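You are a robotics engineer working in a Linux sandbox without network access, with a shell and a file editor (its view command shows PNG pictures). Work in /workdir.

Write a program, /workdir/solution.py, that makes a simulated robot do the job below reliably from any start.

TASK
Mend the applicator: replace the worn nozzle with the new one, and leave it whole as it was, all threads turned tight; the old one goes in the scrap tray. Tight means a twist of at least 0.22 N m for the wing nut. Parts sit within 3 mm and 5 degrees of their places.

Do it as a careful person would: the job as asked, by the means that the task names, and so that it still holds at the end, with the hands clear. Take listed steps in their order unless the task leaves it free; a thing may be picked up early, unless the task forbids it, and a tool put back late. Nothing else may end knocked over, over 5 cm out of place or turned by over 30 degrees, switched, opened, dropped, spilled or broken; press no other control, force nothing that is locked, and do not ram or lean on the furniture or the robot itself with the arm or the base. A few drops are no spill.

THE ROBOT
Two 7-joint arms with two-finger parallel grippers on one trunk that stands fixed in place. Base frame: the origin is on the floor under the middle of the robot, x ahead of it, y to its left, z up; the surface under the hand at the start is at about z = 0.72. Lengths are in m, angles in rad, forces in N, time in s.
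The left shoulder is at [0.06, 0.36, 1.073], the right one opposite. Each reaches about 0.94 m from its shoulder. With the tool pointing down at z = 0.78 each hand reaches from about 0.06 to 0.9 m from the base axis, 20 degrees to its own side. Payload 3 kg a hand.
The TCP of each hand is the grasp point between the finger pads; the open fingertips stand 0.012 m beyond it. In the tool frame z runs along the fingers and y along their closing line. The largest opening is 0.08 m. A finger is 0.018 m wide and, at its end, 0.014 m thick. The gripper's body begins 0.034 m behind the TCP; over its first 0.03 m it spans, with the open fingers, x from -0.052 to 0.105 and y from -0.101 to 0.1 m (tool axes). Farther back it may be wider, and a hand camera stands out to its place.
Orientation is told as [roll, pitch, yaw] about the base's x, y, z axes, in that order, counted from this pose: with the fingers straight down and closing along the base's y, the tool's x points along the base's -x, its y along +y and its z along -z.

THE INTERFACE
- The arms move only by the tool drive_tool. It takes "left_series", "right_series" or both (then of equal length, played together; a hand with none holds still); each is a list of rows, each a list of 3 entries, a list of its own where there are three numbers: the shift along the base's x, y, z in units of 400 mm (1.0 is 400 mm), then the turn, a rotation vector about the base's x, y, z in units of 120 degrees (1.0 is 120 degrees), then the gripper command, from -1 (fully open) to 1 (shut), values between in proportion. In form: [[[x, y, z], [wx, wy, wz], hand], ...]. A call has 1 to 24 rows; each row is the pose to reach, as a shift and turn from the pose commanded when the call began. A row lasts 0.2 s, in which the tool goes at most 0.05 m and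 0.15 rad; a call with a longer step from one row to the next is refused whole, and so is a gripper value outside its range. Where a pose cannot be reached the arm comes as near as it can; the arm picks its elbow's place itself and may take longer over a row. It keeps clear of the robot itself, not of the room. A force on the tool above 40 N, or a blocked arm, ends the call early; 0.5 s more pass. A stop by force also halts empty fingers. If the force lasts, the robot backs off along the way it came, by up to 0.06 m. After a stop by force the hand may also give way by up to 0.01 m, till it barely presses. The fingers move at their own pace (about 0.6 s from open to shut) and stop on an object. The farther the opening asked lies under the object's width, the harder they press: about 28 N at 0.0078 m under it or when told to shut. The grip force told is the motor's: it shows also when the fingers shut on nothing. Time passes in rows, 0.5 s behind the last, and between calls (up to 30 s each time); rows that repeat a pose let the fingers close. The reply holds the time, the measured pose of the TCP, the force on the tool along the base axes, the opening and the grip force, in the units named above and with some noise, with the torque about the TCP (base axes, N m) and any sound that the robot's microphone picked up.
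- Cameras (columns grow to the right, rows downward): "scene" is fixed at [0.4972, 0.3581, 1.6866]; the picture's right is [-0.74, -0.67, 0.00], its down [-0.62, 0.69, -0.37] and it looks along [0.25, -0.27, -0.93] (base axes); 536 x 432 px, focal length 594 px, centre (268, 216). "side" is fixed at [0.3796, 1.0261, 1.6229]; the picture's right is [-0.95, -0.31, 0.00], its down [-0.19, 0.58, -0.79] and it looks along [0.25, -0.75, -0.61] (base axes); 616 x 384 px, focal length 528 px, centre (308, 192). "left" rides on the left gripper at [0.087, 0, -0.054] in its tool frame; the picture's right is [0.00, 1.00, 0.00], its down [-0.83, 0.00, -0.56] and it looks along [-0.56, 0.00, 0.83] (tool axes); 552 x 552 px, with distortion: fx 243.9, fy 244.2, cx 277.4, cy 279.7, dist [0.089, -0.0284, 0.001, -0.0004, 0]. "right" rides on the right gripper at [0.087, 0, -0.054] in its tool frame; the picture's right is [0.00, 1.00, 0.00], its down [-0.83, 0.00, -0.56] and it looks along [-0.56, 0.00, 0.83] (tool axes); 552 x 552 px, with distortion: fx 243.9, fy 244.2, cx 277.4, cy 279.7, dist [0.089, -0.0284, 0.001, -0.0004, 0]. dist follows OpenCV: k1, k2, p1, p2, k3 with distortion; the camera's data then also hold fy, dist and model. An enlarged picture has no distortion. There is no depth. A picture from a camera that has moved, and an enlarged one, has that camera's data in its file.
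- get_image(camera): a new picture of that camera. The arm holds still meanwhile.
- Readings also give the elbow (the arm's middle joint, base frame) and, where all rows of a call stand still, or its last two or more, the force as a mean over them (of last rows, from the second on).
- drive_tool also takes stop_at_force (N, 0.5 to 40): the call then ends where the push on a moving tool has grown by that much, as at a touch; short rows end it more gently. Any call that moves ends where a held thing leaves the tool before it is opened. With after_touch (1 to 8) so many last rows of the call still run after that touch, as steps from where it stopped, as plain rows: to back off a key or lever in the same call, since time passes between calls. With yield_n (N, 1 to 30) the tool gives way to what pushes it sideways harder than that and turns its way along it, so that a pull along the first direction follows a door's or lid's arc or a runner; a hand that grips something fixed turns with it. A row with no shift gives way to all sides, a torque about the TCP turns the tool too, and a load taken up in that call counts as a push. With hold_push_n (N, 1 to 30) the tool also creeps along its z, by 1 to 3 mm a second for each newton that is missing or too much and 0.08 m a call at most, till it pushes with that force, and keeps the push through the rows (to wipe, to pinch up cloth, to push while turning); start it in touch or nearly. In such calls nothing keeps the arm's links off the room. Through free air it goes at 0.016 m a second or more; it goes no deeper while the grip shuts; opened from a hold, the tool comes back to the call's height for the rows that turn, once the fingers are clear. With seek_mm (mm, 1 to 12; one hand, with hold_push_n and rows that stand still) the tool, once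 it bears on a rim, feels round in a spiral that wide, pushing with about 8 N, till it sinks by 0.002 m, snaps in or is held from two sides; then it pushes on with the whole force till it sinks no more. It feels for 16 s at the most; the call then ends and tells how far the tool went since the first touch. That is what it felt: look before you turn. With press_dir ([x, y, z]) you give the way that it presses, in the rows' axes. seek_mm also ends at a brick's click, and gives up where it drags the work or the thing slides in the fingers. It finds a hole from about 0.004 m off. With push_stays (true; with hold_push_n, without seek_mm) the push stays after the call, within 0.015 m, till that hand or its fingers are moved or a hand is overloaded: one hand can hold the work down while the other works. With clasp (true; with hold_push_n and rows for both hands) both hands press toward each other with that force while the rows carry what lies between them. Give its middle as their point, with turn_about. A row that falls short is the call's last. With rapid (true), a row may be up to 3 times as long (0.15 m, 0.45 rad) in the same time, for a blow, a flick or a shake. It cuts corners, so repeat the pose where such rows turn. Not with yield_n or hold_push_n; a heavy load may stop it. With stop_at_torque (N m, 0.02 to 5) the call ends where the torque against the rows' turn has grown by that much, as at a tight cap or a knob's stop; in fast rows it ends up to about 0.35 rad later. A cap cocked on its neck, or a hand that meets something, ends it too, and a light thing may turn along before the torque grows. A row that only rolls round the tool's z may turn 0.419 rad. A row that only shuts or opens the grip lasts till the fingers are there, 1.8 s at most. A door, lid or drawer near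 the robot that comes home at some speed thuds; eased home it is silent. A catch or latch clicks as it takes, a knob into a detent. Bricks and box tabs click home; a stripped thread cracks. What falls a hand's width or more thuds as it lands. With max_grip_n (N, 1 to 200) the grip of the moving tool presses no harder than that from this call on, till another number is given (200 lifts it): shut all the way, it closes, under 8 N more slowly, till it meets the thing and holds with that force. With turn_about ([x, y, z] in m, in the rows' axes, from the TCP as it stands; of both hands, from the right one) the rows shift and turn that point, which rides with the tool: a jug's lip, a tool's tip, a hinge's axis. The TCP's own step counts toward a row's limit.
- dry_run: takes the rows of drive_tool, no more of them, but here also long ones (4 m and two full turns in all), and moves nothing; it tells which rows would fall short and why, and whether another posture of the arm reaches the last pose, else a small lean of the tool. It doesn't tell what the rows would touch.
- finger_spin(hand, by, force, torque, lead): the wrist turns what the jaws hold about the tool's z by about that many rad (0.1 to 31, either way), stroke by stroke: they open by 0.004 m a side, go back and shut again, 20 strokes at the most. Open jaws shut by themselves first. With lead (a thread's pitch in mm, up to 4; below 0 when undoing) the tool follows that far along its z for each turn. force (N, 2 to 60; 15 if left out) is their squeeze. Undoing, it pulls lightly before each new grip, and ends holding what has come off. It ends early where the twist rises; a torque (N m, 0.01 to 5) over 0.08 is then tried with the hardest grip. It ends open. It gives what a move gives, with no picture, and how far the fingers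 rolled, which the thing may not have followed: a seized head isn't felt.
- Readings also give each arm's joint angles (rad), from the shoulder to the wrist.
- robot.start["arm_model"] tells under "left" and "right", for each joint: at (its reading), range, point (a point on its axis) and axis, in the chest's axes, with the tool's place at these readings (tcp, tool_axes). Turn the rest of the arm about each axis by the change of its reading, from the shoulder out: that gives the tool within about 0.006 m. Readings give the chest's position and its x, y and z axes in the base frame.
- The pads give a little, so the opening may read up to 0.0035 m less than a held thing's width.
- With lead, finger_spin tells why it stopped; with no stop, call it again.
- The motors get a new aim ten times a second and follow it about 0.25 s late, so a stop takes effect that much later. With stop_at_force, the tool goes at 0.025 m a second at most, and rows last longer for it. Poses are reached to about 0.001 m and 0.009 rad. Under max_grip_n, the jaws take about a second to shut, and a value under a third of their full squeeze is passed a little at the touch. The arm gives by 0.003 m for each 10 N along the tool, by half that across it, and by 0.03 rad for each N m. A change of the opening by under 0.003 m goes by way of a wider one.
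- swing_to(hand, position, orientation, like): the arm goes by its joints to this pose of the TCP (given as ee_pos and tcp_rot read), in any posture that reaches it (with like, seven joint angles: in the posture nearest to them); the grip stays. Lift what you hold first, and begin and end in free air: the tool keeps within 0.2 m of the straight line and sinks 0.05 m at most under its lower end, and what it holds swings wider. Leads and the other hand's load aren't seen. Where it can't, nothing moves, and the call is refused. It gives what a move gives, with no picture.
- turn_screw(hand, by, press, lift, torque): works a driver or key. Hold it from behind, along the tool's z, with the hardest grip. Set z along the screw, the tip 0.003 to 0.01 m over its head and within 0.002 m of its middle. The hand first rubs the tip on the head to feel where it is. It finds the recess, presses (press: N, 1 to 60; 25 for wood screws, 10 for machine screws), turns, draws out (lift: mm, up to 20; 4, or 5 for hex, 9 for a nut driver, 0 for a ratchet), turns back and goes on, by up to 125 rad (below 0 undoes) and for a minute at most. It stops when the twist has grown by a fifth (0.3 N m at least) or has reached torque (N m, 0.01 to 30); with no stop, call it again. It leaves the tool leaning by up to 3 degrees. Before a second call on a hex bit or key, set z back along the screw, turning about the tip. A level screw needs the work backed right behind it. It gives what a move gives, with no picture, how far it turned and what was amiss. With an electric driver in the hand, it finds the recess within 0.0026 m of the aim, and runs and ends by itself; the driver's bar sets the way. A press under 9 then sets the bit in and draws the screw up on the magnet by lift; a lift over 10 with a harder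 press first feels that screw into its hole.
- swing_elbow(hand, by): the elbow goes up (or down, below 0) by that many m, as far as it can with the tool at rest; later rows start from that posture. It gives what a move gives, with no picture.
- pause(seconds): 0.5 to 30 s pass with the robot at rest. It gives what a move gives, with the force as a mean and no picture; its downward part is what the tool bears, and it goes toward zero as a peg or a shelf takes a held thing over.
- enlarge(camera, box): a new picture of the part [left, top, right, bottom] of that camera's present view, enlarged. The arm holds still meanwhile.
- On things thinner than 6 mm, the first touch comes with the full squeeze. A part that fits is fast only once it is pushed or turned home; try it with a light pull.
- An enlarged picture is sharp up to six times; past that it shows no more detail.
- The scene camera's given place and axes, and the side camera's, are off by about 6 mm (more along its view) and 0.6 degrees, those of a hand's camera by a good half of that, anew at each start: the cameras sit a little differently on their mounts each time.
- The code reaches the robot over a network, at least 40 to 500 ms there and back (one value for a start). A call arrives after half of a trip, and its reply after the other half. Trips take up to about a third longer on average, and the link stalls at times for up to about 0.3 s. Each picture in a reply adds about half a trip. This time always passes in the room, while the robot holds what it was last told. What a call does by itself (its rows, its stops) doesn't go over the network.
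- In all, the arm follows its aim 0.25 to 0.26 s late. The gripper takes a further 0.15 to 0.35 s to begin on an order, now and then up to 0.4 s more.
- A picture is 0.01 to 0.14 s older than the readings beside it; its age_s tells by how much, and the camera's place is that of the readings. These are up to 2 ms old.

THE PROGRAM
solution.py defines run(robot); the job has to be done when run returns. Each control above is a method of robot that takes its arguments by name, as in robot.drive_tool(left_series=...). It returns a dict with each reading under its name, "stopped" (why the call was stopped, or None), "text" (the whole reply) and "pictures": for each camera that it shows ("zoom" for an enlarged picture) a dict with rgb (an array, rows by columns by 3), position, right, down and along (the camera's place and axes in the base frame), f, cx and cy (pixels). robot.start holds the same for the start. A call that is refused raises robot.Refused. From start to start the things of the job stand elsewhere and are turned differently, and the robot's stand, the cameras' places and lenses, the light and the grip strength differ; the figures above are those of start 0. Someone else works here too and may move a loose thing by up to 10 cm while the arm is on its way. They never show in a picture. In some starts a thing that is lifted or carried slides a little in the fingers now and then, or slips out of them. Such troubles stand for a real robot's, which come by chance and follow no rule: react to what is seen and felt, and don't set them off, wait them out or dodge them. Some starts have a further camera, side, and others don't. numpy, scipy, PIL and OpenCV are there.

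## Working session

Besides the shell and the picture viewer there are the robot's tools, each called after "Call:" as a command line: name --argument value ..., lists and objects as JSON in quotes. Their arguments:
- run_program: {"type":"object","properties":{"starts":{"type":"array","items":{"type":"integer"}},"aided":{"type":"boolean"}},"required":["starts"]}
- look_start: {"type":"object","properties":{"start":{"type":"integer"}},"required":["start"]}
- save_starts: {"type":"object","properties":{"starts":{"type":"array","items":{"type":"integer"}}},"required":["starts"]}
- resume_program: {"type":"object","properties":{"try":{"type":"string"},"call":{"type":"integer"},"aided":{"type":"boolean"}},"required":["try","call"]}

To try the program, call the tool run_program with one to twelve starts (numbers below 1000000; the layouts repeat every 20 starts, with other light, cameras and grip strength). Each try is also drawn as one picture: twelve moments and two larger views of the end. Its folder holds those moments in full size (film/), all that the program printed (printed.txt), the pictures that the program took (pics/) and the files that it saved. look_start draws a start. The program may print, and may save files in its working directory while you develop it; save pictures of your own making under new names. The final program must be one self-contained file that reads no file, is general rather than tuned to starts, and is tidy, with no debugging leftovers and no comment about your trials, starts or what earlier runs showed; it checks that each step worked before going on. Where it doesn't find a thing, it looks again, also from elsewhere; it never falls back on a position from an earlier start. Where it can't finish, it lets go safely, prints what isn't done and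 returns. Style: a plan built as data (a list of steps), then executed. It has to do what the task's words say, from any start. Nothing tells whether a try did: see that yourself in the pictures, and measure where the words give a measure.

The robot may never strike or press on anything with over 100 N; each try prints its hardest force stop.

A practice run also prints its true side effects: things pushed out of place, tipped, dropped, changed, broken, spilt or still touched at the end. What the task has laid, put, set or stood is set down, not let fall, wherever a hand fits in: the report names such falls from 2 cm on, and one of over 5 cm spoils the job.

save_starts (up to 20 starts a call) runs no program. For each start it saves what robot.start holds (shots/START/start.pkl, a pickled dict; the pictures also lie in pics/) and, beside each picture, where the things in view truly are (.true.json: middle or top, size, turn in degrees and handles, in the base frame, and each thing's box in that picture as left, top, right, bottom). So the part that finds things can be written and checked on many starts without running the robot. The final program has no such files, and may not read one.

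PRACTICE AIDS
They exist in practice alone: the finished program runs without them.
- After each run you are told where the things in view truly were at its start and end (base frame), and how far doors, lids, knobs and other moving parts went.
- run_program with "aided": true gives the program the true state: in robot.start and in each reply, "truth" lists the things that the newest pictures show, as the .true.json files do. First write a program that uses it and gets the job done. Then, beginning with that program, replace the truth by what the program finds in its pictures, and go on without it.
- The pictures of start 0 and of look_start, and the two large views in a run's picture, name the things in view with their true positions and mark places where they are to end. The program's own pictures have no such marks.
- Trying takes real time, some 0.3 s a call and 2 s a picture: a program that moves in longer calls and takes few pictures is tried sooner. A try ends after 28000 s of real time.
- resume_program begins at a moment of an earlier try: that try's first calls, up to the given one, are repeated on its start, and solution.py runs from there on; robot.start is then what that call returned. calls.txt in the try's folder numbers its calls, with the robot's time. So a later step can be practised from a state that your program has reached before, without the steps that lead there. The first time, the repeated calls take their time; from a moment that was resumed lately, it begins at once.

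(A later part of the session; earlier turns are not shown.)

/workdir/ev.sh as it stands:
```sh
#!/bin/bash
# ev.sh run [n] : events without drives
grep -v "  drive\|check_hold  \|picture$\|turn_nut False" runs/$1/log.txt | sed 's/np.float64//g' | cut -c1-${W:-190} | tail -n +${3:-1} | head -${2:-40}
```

Call:
run_program --starts '[20,21,22,23,24,25,26,27,28,29,30,31]' --aided true

```text
start 20: the program ran to its end; ended at 956 s after 415 calls; force stops 0; side effects: none; picture: runs/030_start20/film.png
truly, at the start (base frame, m): new nozzle middle [0.615, 0.142, 0.75], turned -66.0 degrees; clamp plate middle [0.735, 0.25, 0.794], turned -90.0 degrees; wing nut middle [0.735, 0.306, 0.813], turned -90.0 degrees; wing nut middle [0.735, 0.194, 0.813], turned -90.0 degrees; worn nozzle middle [0.735, 0.25, 0.803], turned -90.0 degrees; scrap top [0.768, 0.086, 0.724], turned 143.0 degrees; green plug middle [0.621, 0.395, 0.727], turned 1.0 degrees; blue plug middle [0.657, 0.455, 0.727], turned 1.0 degrees; red plug middle [0.693, 0.395, 0.727], turned 1.0 degrees; white plug middle [0.729, 0.455, 0.727], turned 1.0 degrees
truly, at the end (base frame, m): new nozzle middle [0.735, 0.25, 0.803], turned -95.0 degrees; clamp plate middle [0.735, 0.249, 0.794], turned -91.0 degrees; wing nut middle [0.735, 0.306, 0.813], turned 64.0 degrees; wing nut middle [0.735, 0.194, 0.813], turned 26.0 degrees; worn nozzle middle [0.768, 0.084, 0.754], turned -54.0 degrees; scrap top [0.768, 0.086, 0.724], turned 143.0 degrees; green plug middle [0.621, 0.395, 0.727], turned 1.0 degrees; red plug middle [0.693, 0.395, 0.727], turned 1.0 degrees; blue plug middle [0.657, 0.455, 0.727], turned 1.0 degrees; white plug middle [0.729, 0.455, 0.727], turned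 1.0 degrees
put the clamp plate aside: a move was stopped (stopped in row 22 (left hand): the held thing left the tool; the commanded pose is now the measured one)
the clamp plate slipped out of the fingers
put the worn nozzle in the scrap tray: the worn nozzle has slid far down in the fingers
put the worn nozzle in the scrap tray: the worn nozzle slipped out of the fingers
the right nut is tight: it bore 0.71 N m (0.22 asked)
the left nut is tight: it bore 0.68 N m (0.22 asked)
the right nut is tight: it bore 0.95 N m (0.22 asked)
the clamp plate sits 0.3 mm from its place and leans 0.1 deg
the new nozzle sits 0.3 mm from its place and leans 0.0 deg
the left nut sits 0.3 mm from its place and leans 0.0 deg
the right nut sits 0.9 mm from its place and leans 0.0 deg

start 21: the program ran to its end; ended at 1025 s after 440 calls; force stops 0; side effects: none; picture: runs/030_start21/film.png
truly, at the start (base frame, m): new nozzle middle [0.671, 0.253, 0.75], turned 94.0 degrees; clamp plate middle [0.735, 0.25, 0.794], turned -90.0 degrees; wing nut middle [0.735, 0.306, 0.813], turned -90.0 degrees; wing nut middle [0.735, 0.194, 0.813], turned -90.0 degrees; worn nozzle middle [0.735, 0.25, 0.803], turned -90.0 degrees; scrap top [0.718, -0.011, 0.724], turned -116.0 degrees; green plug middle [0.621, 0.395, 0.727], turned 1.0 degrees; blue plug middle [0.657, 0.455, 0.727], turned 1.0 degrees
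truly, at the end (base frame, m): new nozzle middle [0.735, 0.251, 0.803], turned 47.0 degrees; clamp plate middle [0.736, 0.251, 0.794], turned -90.0 degrees; wing nut middle [0.735, 0.306, 0.813], turned 53.0 degrees; wing nut middle [0.735, 0.194, 0.813], turned 28.0 degrees; worn nozzle middle [0.719, -0.011, 0.754], turned -45.0 degrees; scrap top [0.718, -0.011, 0.724], turned -116.0 degrees; green plug middle [0.621, 0.395, 0.727], turned 1.0 degrees; red plug middle [0.693, 0.395, 0.727], turned 1.0 degrees; blue plug middle [0.657, 0.455, 0.727], turned 1.0 degrees; white plug middle [0.729, 0.455, 0.727], turned 1.0 degrees
unscrew the left nut and put it aside: the left nut found no footing where it was to stand
start the left nut on its stud: the hand met something on its way down
start the left nut on its stud: the hand met something on its way down
the right nut is tight: it bore 0.79 N m (0.22 asked)
the left nut is tight: it bore 0.70 N m (0.22 asked)
the right nut is tight: it bore 0.95 N m (0.22 asked)
the clamp plate sits 0.9 mm from its place and leans 0.5 deg
the new nozzle sits 0.5 mm from its place and leans 0.0 deg
the left nut sits 0.8 mm from its place and leans 0.0 deg
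the right nut sits 0.6 mm from its place and leans 0.0 deg

start 22: the program ran to its end; ended at 882 s after 360 calls; force stops 0; side effects: none; picture: runs/030_start22/film.png
truly, at the start (base frame, m): new nozzle middle [0.604, 0.245, 0.75], turned 86.0 degrees; clamp plate middle [0.735, 0.25, 0.794], turned -90.0 degrees; wing nut middle [0.735, 0.306, 0.813], turned -90.0 degrees; wing nut middle [0.735, 0.194, 0.813], turned -90.0 degrees; worn nozzle middle [0.735, 0.25, 0.803], turned -90.0 degrees; scrap top [0.615, -0.032, 0.724], turned -73.0 degrees; green plug middle [0.621, 0.395, 0.727], turned 1.0 degrees; scrap tray middle [0.615, -0.032, 0.735], turned -73.0 degrees; blue plug middle [0.657, 0.455, 0.727], turned 1.0 degrees; red plug middle [0.693, 0.395, 0.727], turned 1.0 degrees; white plug middle [0.729, 0.455, 0.727], turned 1.0 degrees
truly, at the end (base frame, m): new nozzle middle [0.735, 0.249, 0.803], turned 58.0 degrees; clamp plate middle [0.735, 0.249, 0.794], turned -90.0 degrees; wing nut middle [0.735, 0.306, 0.813], turned 57.0 degrees; wing nut middle [0.735, 0.194, 0.813], turned 26.0 degrees; worn nozzle middle [0.615, -0.033, 0.754], turned -75.0 degrees; scrap top [0.615, -0.032, 0.724], turned -73.0 degrees; green plug middle [0.621, 0.395, 0.727], turned 1.0 degrees; red plug middle [0.693, 0.395, 0.727], turned 1.0 degrees; blue plug middle [0.657, 0.455, 0.727], turned 1.0 degrees; white plug middle [0.729, 0.455, 0.727], turned 1.0 degrees
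the right nut is tight: it bore 0.78 N m (0.22 asked)
the left nut is tight: it bore 0.74 N m (0.22 asked)
the right nut is tight: it bore 0.85 N m (0.22 asked)
the clamp plate sits 1.0 mm from its place and leans 0.1 deg
the new nozzle sits 0.7 mm from its place and leans 0.0 deg
the left nut sits 0.5 mm from its place and leans 0.0 deg
the right nut sits 0.7 mm from its place and leans 0.0 deg

start 23: the program ran to its end; ended at 1402 s after 569 calls; force stops 0; side effects: none; picture: runs/030_start23/film.png
truly, at the start (base frame, m): new nozzle middle [0.599, 0.075, 0.75], turned -39.0 degrees; clamp plate middle [0.735, 0.2, 0.794], turned -90.0 degrees; wing nut middle [0.735, 0.256, 0.813], turned -90.0 degrees; wing nut middle [0.735, 0.144, 0.813], turned -90.0 degrees; worn nozzle middle [0.735, 0.2, 0.803], turned -90.0 degrees; scrap top [0.738, -0.128, 0.724], turned -78.0 degrees; scrap tray middle [0.738, -0.128, 0.735], turned -78.0 degrees; green plug middle [0.621, 0.345, 0.727], turned 1.0 degrees; blue plug middle [0.657, 0.405, 0.727], turned 1.0 degrees; red plug middle [0.693, 0.345, 0.727], turned 1.0 degrees
truly, at the end (base frame, m): new nozzle middle [0.735, 0.2, 0.803], turned -11.0 degrees; clamp plate middle [0.736, 0.2, 0.794], turned -90.0 degrees; wing nut middle [0.735, 0.256, 0.813], turned 56.0 degrees; wing nut middle [0.735, 0.144, 0.813], turned 28.0 degrees; worn nozzle middle [0.739, -0.128, 0.754], turned -175.0 degrees; scrap top [0.738, -0.128, 0.724], turned -78.0 degrees; green plug middle [0.621, 0.345, 0.727], turned 1.0 degrees; blue plug middle [0.657, 0.405, 0.727], turned 1.0 degrees; red plug middle [0.693, 0.345, 0.727], turned 1.0 degrees; white plug middle [0.729, 0.405, 0.727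], turned 1.0 degrees
put the clamp plate aside: a move was stopped (stopped in row 15 (left hand): the held thing left the tool; the commanded pose is now the measured one)
the clamp plate slipped out of the fingers
put the worn nozzle in the scrap tray: the fingers did not close on the worn nozzle as they should
put the worn nozzle in the scrap tray: a move was stopped (stopped in row 7 (left hand): the held thing left the tool; the commanded pose is now the measured one)
the worn nozzle slipped out of the fingers
the right nut is tight: it bore 0.73 N m (0.22 asked)
the left nut is tight: it bore 0.68 N m (0.22 asked)
the right nut is tight: it bore 0.93 N m (0.22 asked)
the clamp plate sits 0.6 mm from its place and leans 0.1 deg
the new nozzle sits 0.6 mm from its place and leans 0.0 deg
the left nut sits 0.7 mm from its place and leans 0.0 deg
the right nut sits 0.6 mm from its place and leans 0.0 deg

start 24: the program ran to its end; ended at 795 s after 359 calls; force stops 0; side effects: none; picture: runs/030_start24/film.png
truly, at the start (base frame, m): new nozzle middle [0.66, 0.202, 0.75], turned -78.0 degrees; clamp plate middle [0.735, 0.2, 0.794], turned -90.0 degrees; wing nut middle [0.735, 0.256, 0.813], turned -90.0 degrees; wing nut middle [0.735, 0.144, 0.813], turned -90.0 degrees; worn nozzle middle [0.735, 0.2, 0.803], turned -90.0 degrees; scrap top [0.656, -0.15, 0.724], turned -89.0 degrees; green plug middle [0.621, 0.345, 0.727], turned 1.0 degrees; blue plug middle [0.657, 0.405, 0.727], turned 1.0 degrees; red plug middle [0.693, 0.345, 0.727], turned 1.0 degrees; white plug middle [0.729, 0.405, 0.727], turned 1.0 degrees; scrap tray middle [0.656, -0.15, 0.735], turned -89.0 degrees
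truly, at the end (base frame, m): new nozzle middle [0.734, 0.2, 0.803], turned -106.0 degrees; clamp plate middle [0.734, 0.199, 0.794], turned -90.0 degrees; wing nut middle [0.735, 0.256, 0.813], turned 52.0 degrees; wing nut middle [0.735, 0.144, 0.813], turned 30.0 degrees; worn nozzle middle [0.656, -0.15, 0.754], turned -90.0 degrees; scrap top [0.656, -0.15, 0.724], turned -89.0 degrees; green plug middle [0.621, 0.345, 0.727], turned 1.0 degrees; blue plug middle [0.657, 0.405, 0.727], turned 1.0 degrees; red plug middle [0.693, 0.345, 0.727], turned 1.0 degrees; white plug middle [0.729, 0.405, 0.727], turned 1.0 degrees
the right nut is tight: it bore 0.66 N m (0.22 asked)
the left nut is tight: it bore 0.71 N m (0.22 asked)
the right nut is tight: it bore 0.84 N m (0.22 asked)
the clamp plate sits 1.2 mm from its place and leans 0.1 deg
the new nozzle sits 0.6 mm from its place and leans 0.0 deg
the left nut sits 1.0 mm from its place and leans 0.0 deg
the right nut sits 0.6 mm from its place and leans 0.0 deg

start 25: the program ran to its end; ended at 787 s after 349 calls; force stops 0; side effects: none; picture: runs/030_start25/film.png
truly, at the start (base frame, m): new nozzle middle [0.631, 0.017, 0.75], turned -139.0 degrees; clamp plate middle [0.735, 0.2, 0.794], turned -90.0 degrees; wing nut middle [0.735, 0.256, 0.813], turned -90.0 degrees; wing nut middle [0.735, 0.144, 0.813], turned -90.0 degrees; worn nozzle middle [0.735, 0.2, 0.803], turned -90.0 degrees; scrap top [0.667, -0.133, 0.724], turned -76.0 degrees; scrap tray middle [0.667, -0.133, 0.735], turned -76.0 degrees; green plug middle [0.621, 0.345, 0.727], turned 1.0 degrees; red plug middle [0.693, 0.345, 0.727], turned 1.0 degrees; blue plug middle [0.657, 0.405, 0.727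], turned 1.0 degrees
truly, at the end (base frame, m): new nozzle middle [0.735, 0.199, 0.803], turned -157.0 degrees; clamp plate middle [0.735, 0.199, 0.794], turned -90.0 degrees; wing nut middle [0.735, 0.256, 0.813], turned 58.0 degrees; wing nut middle [0.735, 0.144, 0.813], turned 22.0 degrees; worn nozzle middle [0.657, -0.128, 0.754], turned -90.0 degrees; scrap top [0.667, -0.133, 0.724], turned -76.0 degrees; red plug middle [0.693, 0.345, 0.727], turned 1.0 degrees; white plug middle [0.729, 0.405, 0.727], turned 1.0 degrees
the right nut is tight: it bore 0.66 N m (0.22 asked)
the left nut is tight: it bore 0.75 N m (0.22 asked)
the right nut is tight: it bore 0.71 N m (0.22 asked)
the clamp plate sits 1.8 mm from its place and leans 0.3 deg
the new nozzle sits 0.7 mm from its place and leans 0.0 deg
the left nut sits 0.7 mm from its place and leans 0.0 deg
the right nut sits 1.0 mm from its place and leans 0.0 deg

start 26: the program ran to its end; ended at 906 s after 417 calls; force stops 0; side effects: none; picture: runs/030_start26/film.png
truly, at the start (base frame, m): new nozzle middle [0.656, 0.097, 0.75], turned 133.0 degrees; clamp plate middle [0.735, 0.15, 0.794], turned -90.0 degrees; wing nut middle [0.735, 0.206, 0.813], turned -90.0 degrees; wing nut middle [0.735, 0.094, 0.813], turned -90.0 degrees; worn nozzle middle [0.735, 0.15, 0.803], turned -90.0 degrees; scrap top [0.748, -0.143, 0.724], turned -132.0 degrees; scrap tray middle [0.748, -0.143, 0.735], turned -132.0 degrees; green plug middle [0.621, 0.295, 0.727], turned 1.0 degrees; blue plug middle [0.657, 0.355, 0.727], turned 1.0 degrees; red plug middle [0.693, 0.295, 0.727], turned 1.0 degrees
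truly, at the end (base frame, m): new nozzle middle [0.734, 0.149, 0.803], turned 99.0 degrees; clamp plate middle [0.735, 0.149, 0.794], turned 90.0 degrees; wing nut middle [0.735, 0.206, 0.813], turned 50.0 degrees; wing nut middle [0.735, 0.094, 0.813], turned 17.0 degrees; worn nozzle middle [0.739, -0.137, 0.754], turned -75.0 degrees; scrap top [0.748, -0.143, 0.724], turned -132.0 degrees; green plug middle [0.621, 0.295, 0.727], turned 1.0 degrees; blue plug middle [0.657, 0.355, 0.727], turned 1.0 degrees; red plug middle [0.693, 0.295, 0.727], turned 1.0 degrees; white plug middle [0.729, 0.355, 0.727], turned 1.0 degrees
fit the clamp plate: the hand met something on its way down
the right nut is tight: it bore 0.76 N m (0.22 asked)
the left nut is tight: it bore 0.69 N m (0.22 asked)
the right nut is tight: it bore 0.66 N m (0.22 asked)
the clamp plate sits 0.6 mm from its place and leans 0.4 deg
the new nozzle sits 1.0 mm from its place and leans 0.0 deg
the left nut sits 0.6 mm from its place and leans 0.0 deg
the right nut sits 0.8 mm from its place and leans 0.0 deg

start 27: the program ran to its end; ended at 750 s after 346 calls; force stops 0; side effects: none; picture: runs/030_start27/film.png
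truly, at the start (base frame, m): new nozzle middle [0.609, 0.202, 0.75], turned 147.0 degrees; clamp plate middle [0.735, 0.15, 0.794], turned -90.0 degrees; wing nut middle [0.735, 0.206, 0.813], turned -90.0 degrees; wing nut middle [0.735, 0.094, 0.813], turned -90.0 degrees; worn nozzle middle [0.735, 0.15, 0.803], turned -90.0 degrees; scrap top [0.707, -0.003, 0.724], turned 63.0 degrees; green plug middle [0.621, 0.295, 0.727], turned 1.0 degrees; blue plug middle [0.657, 0.355, 0.727], turned 1.0 degrees; red plug middle [0.693, 0.295, 0.727], turned 1.0 degrees; white plug middle [0.729, 0.355, 0.727], turned 1.0 degrees; scrap tray middle [0.707, -0.003, 0.735], turned 63.0 degrees
truly, at the end (base frame, m): new nozzle middle [0.735, 0.15, 0.803], turned 116.0 degrees; clamp plate middle [0.734, 0.149, 0.794], turned -90.0 degrees; wing nut middle [0.735, 0.206, 0.813], turned 48.0 degrees; wing nut middle [0.735, 0.094, 0.813], turned 12.0 degrees; worn nozzle middle [0.709, -0.005, 0.754], turned -105.0 degrees; scrap top [0.707, -0.003, 0.724], turned 63.0 degrees; green plug middle [0.621, 0.295, 0.727], turned 1.0 degrees; blue plug middle [0.657, 0.355, 0.727], turned 1.0 degrees; red plug middle [0.693, 0.295, 0.727], turned 1.0 degrees; white plug middle [0.729, 0.355, 0.727], turned 1.0 degrees
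the right nut is tight: it bore 0.68 N m (0.22 asked)
the left nut is tight: it bore 0.82 N m (0.22 asked)
the right nut is tight: it bore 0.74 N m (0.22 asked)
the clamp plate sits 1.4 mm from its place and leans 0.1 deg
the new nozzle sits 0.2 mm from its place and leans 0.0 deg
the left nut sits 1.3 mm from its place and leans 0.0 deg
the right nut sits 0.7 mm from its place and leans 0.0 deg

start 28: the program ran to its end; ended at 829 s after 366 calls; force stops 0; side effects: none; picture: runs/030_start28/film.png
truly, at the start (base frame, m): new nozzle middle [0.817, 0.065, 0.75], turned -74.0 degrees; clamp plate middle [0.735, 0.2, 0.794], turned -90.0 degrees; wing nut middle [0.735, 0.256, 0.813], turned -90.0 degrees; wing nut middle [0.735, 0.144, 0.813], turned -90.0 degrees; worn nozzle middle [0.735, 0.2, 0.803], turned -90.0 degrees; scrap top [0.789, -0.122, 0.724], turned -121.0 degrees; green plug middle [0.621, 0.345, 0.727], turned 1.0 degrees; scrap tray middle [0.789, -0.122, 0.735], turned -121.0 degrees; blue plug middle [0.657, 0.405, 0.727], turned 1.0 degrees; red plug middle [0.693, 0.345, 0.727], turned 1.0 degrees; white plug middle [0.729, 0.405, 0.727], turned 1.0 degrees
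truly, at the end (base frame, m): new nozzle middle [0.735, 0.2, 0.803], turned 76.0 degrees; clamp plate middle [0.735, 0.201, 0.794], turned -89.0 degrees; wing nut middle [0.735, 0.256, 0.813], turned 48.0 degrees; wing nut middle [0.735, 0.144, 0.813], turned 25.0 degrees; worn nozzle middle [0.77, -0.109, 0.754], turned -75.0 degrees; scrap top [0.789, -0.122, 0.724], turned -121.0 degrees; green plug middle [0.621, 0.345, 0.727], turned 1.0 degrees; blue plug middle [0.657, 0.405, 0.727], turned 1.0 degrees; red plug middle [0.693, 0.345, 0.727], turned 1.0 degrees; white plug middle [0.729, 0.405, 0.727], turned 1.0 degrees
the right nut is tight: it bore 0.72 N m (0.22 asked)
the left nut is tight: it bore 0.83 N m (0.22 asked)
the right nut is tight: it bore 0.71 N m (0.22 asked)
the clamp plate sits 0.6 mm from its place and leans 0.4 deg
the new nozzle sits 0.4 mm from its place and leans 0.0 deg
the left nut sits 0.5 mm from its place and leans 0.0 deg
the right nut sits 0.9 mm from its place and leans 0.0 deg

start 29: the program ran to its end; ended at 1039 s after 454 calls; force stops 0; side effects: none; picture: runs/030_start29/film.png
truly, at the start (base frame, m): new nozzle middle [0.595, 0.207, 0.75], turned 135.0 degrees; clamp plate middle [0.735, 0.2, 0.794], turned -90.0 degrees; wing nut middle [0.735, 0.256, 0.813], turned -90.0 degrees; wing nut middle [0.735, 0.144, 0.813], turned -90.0 degrees; worn nozzle middle [0.735, 0.2, 0.803], turned -90.0 degrees; scrap top [0.714, -0.054, 0.724], turned -55.0 degrees; green plug middle [0.621, 0.345, 0.727], turned 1.0 degrees; blue plug middle [0.657, 0.405, 0.727], turned 1.0 degrees; red plug middle [0.693, 0.345, 0.727], turned 1.0 degrees; scrap tray middle [0.714, -0.054, 0.735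], turned -55.0 degrees; white plug middle [0.729, 0.405, 0.727], turned 1.0 degrees
truly, at the end (base frame, m): new nozzle middle [0.735, 0.199, 0.803], turned 113.0 degrees; clamp plate middle [0.735, 0.199, 0.794], turned -90.0 degrees; wing nut middle [0.735, 0.256, 0.813], turned 53.0 degrees; wing nut middle [0.735, 0.144, 0.813], turned -159.0 degrees; worn nozzle middle [0.703, -0.05, 0.754], turned -90.0 degrees; scrap top [0.714, -0.054, 0.724], turned -55.0 degrees; green plug middle [0.621, 0.345, 0.727], turned 1.0 degrees; blue plug middle [0.657, 0.405, 0.727], turned 1.0 degrees; red plug middle [0.693, 0.345, 0.727], turned 1.0 degrees; white plug middle [0.729, 0.405, 0.727], turned 1.0 degrees
start the left nut on its stud: a move was stopped (stopped in row 12 (left hand): the held thing left the tool; the commanded pose is now the measured one)
the left nut slipped out of the fingers
the right nut is tight: it bore 0.75 N m (0.22 asked)
the left nut is tight: it bore 0.73 N m (0.22 asked)
the right nut is tight: it bore 0.79 N m (0.22 asked)
the clamp plate sits 1.0 mm from its place and leans 0.1 deg
the new nozzle sits 0.8 mm from its place and leans 0.0 deg
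the left nut sits 0.3 mm from its place and leans 0.0 deg
the right nut sits 1.4 mm from its place and leans 0.0 deg

start 30: the program ran to its end; ended at 939 s after 405 calls; force stops 0; side effects: none; picture: runs/030_start30/film.png
truly, at the start (base frame, m): new nozzle middle [0.77, 0.322, 0.75], turned -6.0 degrees; clamp plate middle [0.735, 0.2, 0.794], turned -90.0 degrees; wing nut middle [0.735, 0.256, 0.813], turned -90.0 degrees; wing nut middle [0.735, 0.144, 0.813], turned -90.0 degrees; worn nozzle middle [0.735, 0.2, 0.803], turned -90.0 degrees; scrap top [0.752, -0.095, 0.724], turned -83.0 degrees; green plug middle [0.621, 0.345, 0.727], turned 1.0 degrees; blue plug middle [0.657, 0.405, 0.727], turned 1.0 degrees; red plug middle [0.693, 0.345, 0.727], turned 1.0 degrees; white plug middle [0.729, 0.405, 0.727], turned 1.0 degrees
truly, at the end (base frame, m): new nozzle middle [0.735, 0.2, 0.803], turned 69.0 degrees; clamp plate middle [0.734, 0.199, 0.794], turned -90.0 degrees; wing nut middle [0.735, 0.256, 0.813], turned 51.0 degrees; wing nut middle [0.735, 0.144, 0.813], turned -158.0 degrees; worn nozzle middle [0.742, -0.09, 0.754], turned -90.0 degrees; scrap top [0.752, -0.095, 0.724], turned -83.0 degrees; green plug middle [0.621, 0.345, 0.727], turned 1.0 degrees; blue plug middle [0.657, 0.405, 0.727], turned 1.0 degrees; red plug middle [0.693, 0.345, 0.727], turned 1.0 degrees; white plug middle [0.729, 0.405, 0.727], turned 1.0 degrees
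the right nut is tight: it bore 0.69 N m (0.22 asked)
the left nut is tight: it bore 0.67 N m (0.22 asked)
the right nut is tight: it bore 0.76 N m (0.22 asked)
the clamp plate sits 0.8 mm from its place and leans 0.0 deg
the new nozzle sits 0.3 mm from its place and leans 0.0 deg
the left nut sits 1.1 mm from its place and leans 0.0 deg
the right nut sits 1.5 mm from its place and leans 0.0 deg

start 31: the program ran to its end; ended at 793 s after 365 calls; force stops 0; side effects: none; picture: runs/030_start31/film.png
truly, at the start (base frame, m): new nozzle middle [0.821, 0.103, 0.75], turned -131.0 degrees; clamp plate middle [0.735, 0.15, 0.794], turned -90.0 degrees; wing nut middle [0.735, 0.206, 0.813], turned -90.0 degrees; wing nut middle [0.735, 0.094, 0.813], turned -90.0 degrees; worn nozzle middle [0.735, 0.15, 0.803], turned -90.0 degrees; scrap top [0.663, 0.024, 0.724], turned 62.0 degrees; green plug middle [0.621, 0.295, 0.727], turned 1.0 degrees; blue plug middle [0.657, 0.355, 0.727], turned 1.0 degrees; red plug middle [0.693, 0.295, 0.727], turned 1.0 degrees; scrap tray middle [0.663, 0.024, 0.735], turned 62.0 degrees; white plug middle [0.729, 0.355, 0.727], turned 1.0 degrees
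truly, at the end (base frame, m): new nozzle middle [0.735, 0.15, 0.803], turned 21.0 degrees; clamp plate middle [0.734, 0.149, 0.794], turned -90.0 degrees; wing nut middle [0.735, 0.206, 0.813], turned 57.0 degrees; wing nut middle [0.735, 0.094, 0.813], turned 12.0 degrees; worn nozzle middle [0.663, 0.023, 0.754], turned -45.0 degrees; scrap top [0.663, 0.024, 0.724], turned 62.0 degrees; green plug middle [0.621, 0.295, 0.727], turned 1.0 degrees; blue plug middle [0.657, 0.355, 0.727], turned 1.0 degrees; red plug middle [0.693, 0.295, 0.727], turned 1.0 degrees; white plug middle [0.729, 0.355, 0.727], turned 1.0 degrees; scrap tray middle [0.663, 0.024, 0.735], turned 62.0 degrees
the right nut is tight: it bore 0.70 N m (0.22 asked)
the left nut is tight: it bore 0.67 N m (0.22 asked)
the right nut is tight: it bore 0.84 N m (0.22 asked)
the clamp plate sits 1.3 mm from its place and leans 0.2 deg
the new nozzle sits 0.6 mm from its place and leans 0.0 deg
the left nut sits 0.3 mm from its place and leans 0.0 deg
the right nut sits 0.8 mm from its place and leans 0.0 deg
```

```bash
cd /workdir && W=200 ./ev.sh 030_start21 46 12; echo; grep -n "TROUBLE" runs/030_start21/log.txt | cut -c1-150
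```

```text
[72 174s] take  left nut at [0.735  0.3059 0.8383] yaw 93.0 lean 0.2 | err [ 0.  -0.1  0.3] true yaw 71.0 tilt 0  inhand [  0.   0. -19.] 
[72 174s] best_move left nut 0.1s cost 2.3 w 0.016 [0.735 0.306 0.844] [93.0, 0.0, -0.0] -> [0.76  0.4   0.739] [-135.0, 0.0, -0.0] tilt 0
[76 184s] check_grip  left nut at [0.7595 0.4001 0.7589] yaw -157.1 lean 0.3 | err [0.5 1.1 0.9] true yaw -156.0 tilt 0  inhand [ -0.    0.  -18.5] 
[79 189s] take  left nut at [0.7599 0.3948 0.7901] yaw -136.7 lean 1.3 | err [-0.1  0.8  1.1] true yaw -136.0 tilt 1  inhand [ -0.    0.  -18.5] 
[79 189s] best_move left nut 0.1s cost 2.5 w 0.016 [0.76  0.395 0.796] [-114.0, 1.0, 1.0] -> [0.77  0.42  0.739] [22.0, -0.0, -0.0] tilt 0
[82 196s] check_grip  left nut at [0.7705 0.4201 0.7571] yaw 0.2 lean 0.1 | err [0.5 0.1 1.1] true yaw 1.0 tilt 0  inhand [ -0.    0.  -18.5] 
[85 201s] release  left nut at [0.7714 0.4206 0.7338] yaw 0.2 lean 0.1 | err [1.4 0.6 0.8] true yaw 1.0 tilt 0   
[87 203s] confirm True left nut at [0.7706 0.4208 0.7331] yaw 1.4 lean 0.0 | err [0.6 0.8 0.1] true yaw 1.0 tilt 0 agree 0.89  
[87 203s] ===== unscrew the right nut and put it aside
[89 208s] see_wings  right nut at [0.7352 0.1949 0.8131] yaw 90.0 lean 0.0 | err [0.2 0.9 0.1] true yaw -90.0 tilt 0   
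[132 323s] take  right nut at [0.7346 0.1935 0.8392] yaw 83.5 lean 0.2 | err [-0.4  0.5  0.2] true yaw 62.0 tilt 0  inhand [  0.   0. -19.] 
[132 323s] best_move right nut 0.1s cost 2.8 w 0.016 [0.735 0.194 0.845] [83.0, 0.0, -0.0] -> [0.72  0.11  0.739] [45.0, 0.0, 0.0] tilt 0
[135 327s] check_grip  right nut at [0.7205 0.1104 0.758 ] yaw 22.4 lean 0.2 | err [0.5 0.4 0. ] true yaw 23.0 tilt 0  inhand [  0.  -0. -19.] 
[138 333s] release  right nut at [0.7202 0.1104 0.733 ] yaw 45.1 lean 0.2 | err [ 0.2  1.4 -0. ] true yaw 46.0 tilt 0   
[140 335s] confirm True right nut at [0.7198 0.1098 0.7331] yaw 46.2 lean 0.0 | err [-0.2  0.8  0.1] true yaw 46.0 tilt 0 agree 0.93  
[140 335s] ===== put the clamp plate aside
[140 335s] best_move clamp plate 0.1s cost 5.2 w 0.052 [0.735 0.251 0.802] [-90.0, 0.0, 0.0] -> [0.61  0.13  0.734] [-90.0, 0.0, -0.0] tilt 0
[143 343s] confirm True clamp plate at [0.7356 0.2505 0.7943] yaw -90.0 lean 0.0 | err [-0.4  0.5  0.3] true yaw -90.0 tilt 0 agree 0.93  
[148 351s] take  clamp plate at [0.7355 0.25   0.8247] yaw -90.1 lean 0.0 | err [0.5 1.  0.7] true yaw -90.0 tilt 0  inhand [ -0.    0.  -14.1] 
[148 351s] best_move clamp plate 0.1s cost 2.7 w 0.052 [0.736 0.25  0.833] [-90.0, 0.0, 0.0] -> [0.61  0.13  0.734] [-90.0, 0.0, 0.0] tilt 0
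[151 357s] check_grip  clamp plate at [0.6098 0.1298 0.7503] yaw -90.1 lean 0.3 | err [-0.2  0.8  0.3] true yaw -90.0 tilt 0  inhand [  0.9  -0.  -13.9] 
[154 362s] release  clamp plate at [0.6101 0.1304 0.7267] yaw -90.1 lean 0.1 | err [0.1 0.4 0.7] true yaw -90.0 tilt 0   
[156 364s] confirm True clamp plate at [0.6104 0.131  0.7263] yaw -90.1 lean 0.0 | err [0.4 1.  0.3] true yaw -90.0 tilt 0 agree 0.96  
[156 364s] ===== put the worn nozzle in the scrap tray
[156 364s] best_move worn nozzle 0.4s cost 0.1 w 0.032 [0.735 0.251 0.807] [-45.0, 0.0, 0.0] -> [ 0.719 -0.011  0.758] [-60.0, 0.0, 0.0] tilt 0
[161 375s] take  worn nozzle at [0.7352 0.2509 0.8335] yaw -89.8 lean 0.2 | err [ 0.2 -0.1  0.5] true yaw -90.0 tilt 0  inhand [  0.   -0.  -34.2] 
[161 375s] best_move worn nozzle 0.0s cost 0.0 w 0.032 [0.735 0.251 0.837] [-45.0, 0.0, 0.0] -> [ 0.719 -0.011  0.758] [-60.0, 0.0, 0.0] tilt 0
[164 381s] confirm True scrap tray at [ 0.719  -0.011   0.7353] yaw 63.7 lean 0.0 | err [1.  0.  0.3] true yaw -116.0 tilt 0 agree 0.97  
[164 381s] best_move worn nozzle 0.0s cost 0.0 w 0.032 [ 0.718 -0.011  0.803] [-60.0, -0.0, 0.0] -> [ 0.719 -0.011  0.758] [-0.0, 0.0, 0.0] tilt 0
[166 386s] check_grip  worn nozzle at [ 0.7187 -0.011   0.7795] yaw -44.8 lean 0.2 | err [-0.3 -0.  -0.5] true yaw -45.0 tilt 0  inhand [  0.   -0.  -34.2] 
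[169 391s] release  worn nozzle at [ 0.7192 -0.0112  0.7546] yaw -44.8 lean 0.3 | err [ 0.2 -0.2  0.6] true yaw -45.0 tilt 0   
[171 392s] confirm True worn nozzle at [ 0.72   -0.0105  0.7548] yaw -41.6 lean 0.0 | err [1.  0.5 0.8] true yaw -45.0 tilt 0 agree 0.97  
[171 392s] ===== fit the new nozzle
[171 392s] best_move new nozzle 0.4s cost 0.0 w 0.032 [0.671 0.254 0.754] [3.0, 0.0, 0.0] -> [0.735 0.251 0.807] [-45.0, 0.0, 0.0] tilt 0
[173 396s] confirm True new nozzle at [0.6715 0.2532 0.7508] yaw 2.9 lean 0.0 | err [0.5 0.2 0.8] true yaw 94.0 tilt 0 agree 0.94  
[178 405s] take  new nozzle at [0.6709 0.2533 0.7807] yaw 2.8 lean 0.2 | err [-0.1  0.3 -0.3] true yaw 94.0 tilt 0  inhand [  0.   -0.  -34.3] 
[178 405s] best_move new nozzle 0.0s cost 0.0 w 0.031 [0.671 0.253 0.784] [3.0, 0.0, 0.0] -> [0.735 0.251 0.808] [-45.0, 0.0, 0.0] tilt 0
[181 409s] check_grip  new nozzle at [0.7348 0.2516 0.8233] yaw -45.1 lean 0.1 | err [-0.2  0.6  1.3] true yaw 46.0 tilt 0  inhand [ -1.2  -0.  -33. ] 
[185 419s] release  new nozzle at [0.7335 0.2512 0.8053] yaw -44.6 lean 1.0 | err [-0.5  0.2  2.3] true yaw 47.0 tilt 0   
[187 420s] confirm True new nozzle at [0.7345 0.2512 0.8038] yaw -46.4 lean 0.0 | err [0.5 0.2 0.8] true yaw 47.0 tilt 0 agree 0.99  
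[187 420s] ===== fit the clamp plate
[187 420s] best_move clamp plate 0.0s cost 3.6 w 0.052 [0.61  0.131 0.734] [-90.0, 0.0, 0.0] -> [0.735 0.251 0.802] [-90.0, 0.0, 0.0] tilt 0
[189 424s] confirm True clamp plate at [0.6106 0.1312 0.7263] yaw -90.0 lean 0.0 | err [0.6 1.2 0.3] true yaw -90.0 tilt 0 agree 0.95  
[194 432s] take  clamp plate at [0.6107 0.131  0.7568] yaw -90.2 lean 0.3 | err [-0.3  1.   0.8] true yaw -90.0 tilt 0  inhand [  0.    0.  -13.8] 
[194 432s] best_move clamp plate 0.0s cost 2.1 w 0.052 [0.611 0.131 0.765] [-90.0, -0.0, 0.0] -> [0.735 0.251 0.802] [-90.0, 0.0, 0.0] tilt 0
[197 437s] check_grip  clamp plate at [0.7346 0.2509 0.8503] yaw -90.3 lean 0.2 | err [-0.4  0.9  0.3] true yaw -90.0 tilt 0  inhand [  0.7  -0.  -13.4] 

384:[225 513s] take TROUBLE the hand met something on its way down
427:[248 575s] take TROUBLE the hand met something on its way down
```

```bash
cd /workdir && grep -v "  drive\|check_hold  \|picture$\|turn_nut False" runs/030_start26/log.txt | sed 's/np.float64//g' | cut -c1-200 | awk '/===== put the clamp plate aside/,/===== start the left/'
```

```text
[134 308s] ===== put the clamp plate aside
[134 308s] best_move clamp plate 0.1s cost 5.3 w 0.052 [0.735 0.15  0.802] [-90.0, 0.0, 0.0] -> [ 0.67  -0.03   0.734] [45.0, 0.0, 0.0] tilt 0
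[136 310s] confirm True clamp plate at [0.7344 0.1496 0.7943] yaw -90.0 lean 0.0 | err [-0.6 -0.4  0.3] true yaw -90.0 tilt 0 agree 0.94  
[141 318s] take  clamp plate at [0.7346 0.1495 0.8244] yaw -89.7 lean 0.1 | err [-0.4  0.5  0.4] true yaw -90.0 tilt 0  inhand [  0.    0.  -13.6] 
[141 318s] best_move clamp plate 0.1s cost 3.5 w 0.052 [0.735 0.15  0.832] [-90.0, -0.0, -0.0] -> [ 0.67  -0.03   0.734] [45.0, 0.0, -0.0] tilt 0
[145 326s] check_grip  clamp plate at [ 0.6696 -0.0294  0.7508] yaw 44.9 lean 0.6 | err [-0.4 -0.4 -0.2] true yaw 45.0 tilt 0  inhand [  0.1  -0.  -13.4] 
[148 331s] release  clamp plate at [ 0.6701 -0.0289  0.727 ] yaw 45.3 lean 0.3 | err [-0.9  1.1  1. ] true yaw 45.0 tilt 0   
[150 332s] confirm True clamp plate at [ 0.6711 -0.0292  0.7263] yaw 45.2 lean 0.0 | err [0.1 0.8 0.3] true yaw 45.0 tilt 0 agree 0.97  
[150 332s] ===== put the worn nozzle in the scrap tray
[150 332s] best_move worn nozzle 0.5s cost 1.2 w 0.032 [0.735 0.15  0.807] [-45.0, -30.0, 0.0] -> [ 0.739 -0.137  0.758] [-30.0, -30.0, 0.0] tilt 0
[155 346s] take  worn nozzle at [0.7347 0.1498 0.8332] yaw -90.3 lean 0.2 | err [-0.3 -0.2  0.2] true yaw -90.0 tilt 0  inhand [-17.   -0.  -29.4] 
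[155 346s] best_move worn nozzle 0.0s cost 0.7 w 0.031 [0.735 0.15  0.837] [-45.0, -30.0, -0.0] -> [ 0.739 -0.137  0.758] [-30.0, -30.0, 0.0] tilt 0
[158 353s] confirm True scrap tray at [ 0.7483 -0.1434  0.7353] yaw 48.3 lean 0.0 | err [ 0.3 -0.4  0.3] true yaw -132.0 tilt 0 agree 0.96  
[158 353s] best_move worn nozzle 0.0s cost 0.7 w 0.031 [ 0.739 -0.137  0.804] [-30.0, -30.0, -0.0] -> [ 0.739 -0.136  0.758] [-30.0, -30.0, 0.0] tilt 0
[160 355s] check_grip  worn nozzle at [ 0.7387 -0.1366  0.7797] yaw -75.0 lean 0.0 | err [-0.3  0.4 -0.3] true yaw -75.0 tilt 0  inhand [-17.   -0.  -29.4] 
[163 360s] release  worn nozzle at [ 0.7391 -0.1369  0.7546] yaw -75.0 lean 0.0 | err [0.1 0.1 0.6] true yaw -75.0 tilt 0   
[165 362s] confirm True worn nozzle at [ 0.7378 -0.1358  0.7548] yaw -74.2 lean 0.0 | err [-1.2  1.2  0.8] true yaw -75.0 tilt 0 agree 0.96  
[165 362s] ===== fit the new nozzle
[165 362s] best_move new nozzle 0.4s cost 0.0 w 0.032 [0.656 0.097 0.754] [-10.0, 0.0, 0.0] -> [0.735 0.15  0.807] [-45.0, 0.0, 0.0] tilt 0
[167 365s] confirm True new nozzle at [0.6559 0.0971 0.7508] yaw 4.5 lean 0.0 | err [-0.1  0.1  0.8] true yaw 133.0 tilt 0 agree 0.97  
[172 373s] take  new nozzle at [0.6561 0.0974 0.7806] yaw 4.5 lean 0.3 | err [ 0.1 -0.6 -0.4] true yaw 133.0 tilt 0  inhand [  0.    0.  -33.9] 
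[172 373s] best_move new nozzle 0.0s cost 0.0 w 0.031 [0.656 0.097 0.784] [-10.0, -0.0, 0.0] -> [0.735 0.15  0.807] [-45.0, 0.0, 0.0] tilt 0
[175 378s] check_grip  new nozzle at [0.7332 0.151  0.8235] yaw -29.7 lean 0.1 | err [-0.8  1.   1.5] true yaw 99.0 tilt 0  inhand [ -1.4   0.  -32.6] 
[179 387s] release  new nozzle at [0.7332 0.15   0.8053] yaw -29.6 lean 0.5 | err [-0.8  1.   2.3] true yaw 99.0 tilt 0   
[181 389s] confirm True new nozzle at [0.7337 0.1493 0.8038] yaw -29.0 lean 0.0 | err [-0.3  0.3  0.8] true yaw 99.0 tilt 0 agree 0.99  
[181 389s] ===== fit the clamp plate
[181 389s] best_move clamp plate 0.0s cost 6.2 w 0.052 [ 0.671 -0.029  0.734] [45.0, 0.0, 0.0] -> [0.735 0.15  0.802] [-90.0, 0.0, 0.0] tilt 0
[183 393s] confirm True clamp plate at [ 0.671  -0.0293  0.7263] yaw 45.2 lean 0.0 | err [0.  0.7 0.3] true yaw 45.0 tilt 0 agree 0.97  
[185 397s] MOVED clamp plate [ 0.671 -0.03   0.726] -> [ 0.616 -0.037  0.726] 45.0 0
[185 397s] take TROUBLE the hand met something on its way down
[187 401s] ===== put the clamp plate aside
[196 416s] sightings clamp plate 2.3s [(0.95, [0.615, -0.037, 0.726], 0), (0.93, [0.615, -0.037, 0.727], 0), (0.91, [0.615, -0.037, 0.727], 0), (0.3, [0.619, -0.036, 0.726], 0), (0.29, [0.651, -0.066,
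[204 433s] sightings clamp plate 1.9s [(0.96, [0.615, -0.037, 0.726], 0), (0.93, [0.615, -0.037, 0.727], 0), (0.92, [0.615, -0.037, 0.727], 0), (0.31, [0.644, -0.064, 0.701], 25), (0.28, [0.65, -0.067
[204 433s] examine True clamp plate at [ 0.6151 -0.0368  0.7263] yaw 45.0 lean 0.0 | err [-0.9  0.2  0.3] true yaw 45.0 tilt 0   
[204 433s] search  clamp plate at [ 0.6151 -0.0368  0.7263] yaw 45.0 lean 0.0 | err [-0.9  0.2  0.3] true yaw 45.0 tilt 0   
[204 433s] ===== fit the new nozzle
[212 450s] sightings new nozzle 13.6s [(0.97, [0.734, 0.149, 0.804], 0), (0.97, [0.734, 0.149, 0.804], 0), (0.97, [0.734, 0.149, 0.804], 0), (0.97, [0.734, 0.149, 0.804], 0), (0.96, [0.734, 0.149, 0.8
[212 450s] examine True new nozzle at [0.7338 0.1493 0.8038] yaw -29.2 lean 0.0 | err [-0.2  0.3  0.8] true yaw 99.0 tilt 0   
[212 450s] best_move clamp plate 0.0s cost 18.0 w 0.052 [ 0.615 -0.037  0.734] [45.0, 0.0, -0.0] -> [0.735 0.15  0.802] [-90.0, 0.0, 0.0] tilt 0
[212 450s] best_move clamp plate 0.5s cost 2.5 w 0.052 [ 0.594 -0.058  0.736] [-135.0, 12.0, 0.0] -> [ 0.65  -0.05   0.736] [-90.0, 12.0, 0.0] tilt 0
[214 468s] confirm True clamp plate at [ 0.6149 -0.0371  0.7263] yaw 45.0 lean 0.0 | err [-1.1 -0.1  0.3] true yaw 45.0 tilt 0 agree 0.98  
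[218 476s] best_move clamp plate 0.1s cost 1.4 w 0.052 [ 0.593 -0.058  0.766] [-135.0, 12.0, 0.0] -> [ 0.65  -0.05   0.736] [-90.0, 12.0, -0.0] tilt 0
[220 480s] check_grip  clamp plate at [ 0.6498 -0.0188  0.7602] yaw 90.2 lean 0.1 | err [-0.2 -0.8  0.2] true yaw 90.0 tilt 0  inhand [-26.    0.  -21.8] 
[223 486s] release  clamp plate at [ 0.6505 -0.0201  0.7266] yaw 90.2 lean 0.1 | err [-0.5 -1.1  0.6] true yaw 90.0 tilt 0   
[232 504s] sightings clamp plate 2.3s [(0.95, [0.65, -0.019, 0.726], 0), (0.93, [0.65, -0.019, 0.727], 0), (0.92, [0.65, -0.019, 0.727], 0), (0.26, [0.624, -0.019, 0.655], 0), (0.24, [0.604, -0.018, 0
[232 504s] examine True clamp plate at [ 0.6501 -0.0191  0.7263] yaw 90.0 lean 0.0 | err [-0.9 -0.1  0.3] true yaw 90.0 tilt 0   
[232 504s] best_move clamp plate 0.0s cost 15.6 w 0.052 [ 0.65  -0.019  0.734] [-90.0, 0.0, 0.0] -> [0.735 0.15  0.802] [-90.0, 0.0, 0.0] tilt 0
[232 504s] best_move clamp plate 0.4s cost 3.5 w 0.052 [ 0.65  -0.049  0.736] [-90.0, 12.0, 0.0] -> [ 0.59  -0.15   0.736] [-90.0, 12.0, -0.0] tilt 0
[235 514s] confirm True clamp plate at [ 0.6502 -0.0191  0.7263] yaw 90.0 lean 0.0 | err [-0.8 -0.1  0.3] true yaw 90.0 tilt 0 agree 0.98  
[239 522s] best_move clamp plate 0.1s cost 2.4 w 0.052 [ 0.651 -0.049  0.766] [-90.0, 12.0, 0.0] -> [ 0.59  -0.15   0.736] [-90.0, 12.0, 0.0] tilt 0
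[241 526s] check_grip  clamp plate at [ 0.5898 -0.1205  0.7608] yaw 90.1 lean 0.1 | err [-0.2 -0.5 -0.2] true yaw 90.0 tilt 0  inhand [-26.    0.  -21.8] 
[245 533s] release  clamp plate at [ 0.5905 -0.1208  0.7266] yaw 90.1 lean 0.1 | err [-0.5 -0.8  0.6] true yaw 90.0 tilt 0   
[254 551s] sightings clamp plate 1.9s [(0.94, [0.59, -0.12, 0.726], 0), (0.92, [0.59, -0.12, 0.727], 0), (0.91, [0.59, -0.12, 0.727], 0), (0.36, [0.621, -0.125, 0.688], 48), (0.28, [0.636, -0.117, 0.7
[254 551s] examine True clamp plate at [ 0.5901 -0.1204  0.7263] yaw 89.6 lean 0.0 | err [-0.9 -0.4  0.3] true yaw 90.0 tilt 0   
[254 551s] best_move clamp plate 0.0s cost 5.6 w 0.052 [ 0.59  -0.12   0.734] [-90.0, 0.0, -0.0] -> [0.735 0.15  0.802] [-90.0, 0.0, 0.0] tilt 0
[256 559s] confirm True clamp plate at [ 0.5902 -0.1199  0.7263] yaw 89.7 lean 0.0 | err [-0.8  0.1  0.3] true yaw 90.0 tilt 0 agree 0.96  
[261 566s] take  clamp plate at [ 0.5899 -0.1204  0.7564] yaw 89.7 lean 0.1 | err [-0.1 -0.4  0.4] true yaw 90.0 tilt 0  inhand [  0.   -0.  -13.4] 
[261 566s] best_move clamp plate 0.0s cost 5.8 w 0.052 [ 0.59  -0.12   0.764] [-90.0, 0.0, -0.0] -> [0.735 0.15  0.802] [-90.0, 0.0, 0.0] tilt 0
[264 573s] check_grip  clamp plate at [0.7335 0.1499 0.8507] yaw 90.2 lean 0.5 | err [-0.5  0.9  0.7] true yaw 90.0 tilt 0  inhand [ -0.5  -0.  -12.8] 
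[268 582s] release  clamp plate at [0.7348 0.1499 0.7952] yaw 90.1 lean 0.2 | err [-0.2  0.9  1.2] true yaw 90.0 tilt 0   
[270 583s] confirm True clamp plate at [0.7342 0.1495 0.7943] yaw 90.2 lean 0.0 | err [-0.8  0.5  0.3] true yaw 90.0 tilt 0 agree 0.94  
[270 583s] ===== start the left nut on its stud
```

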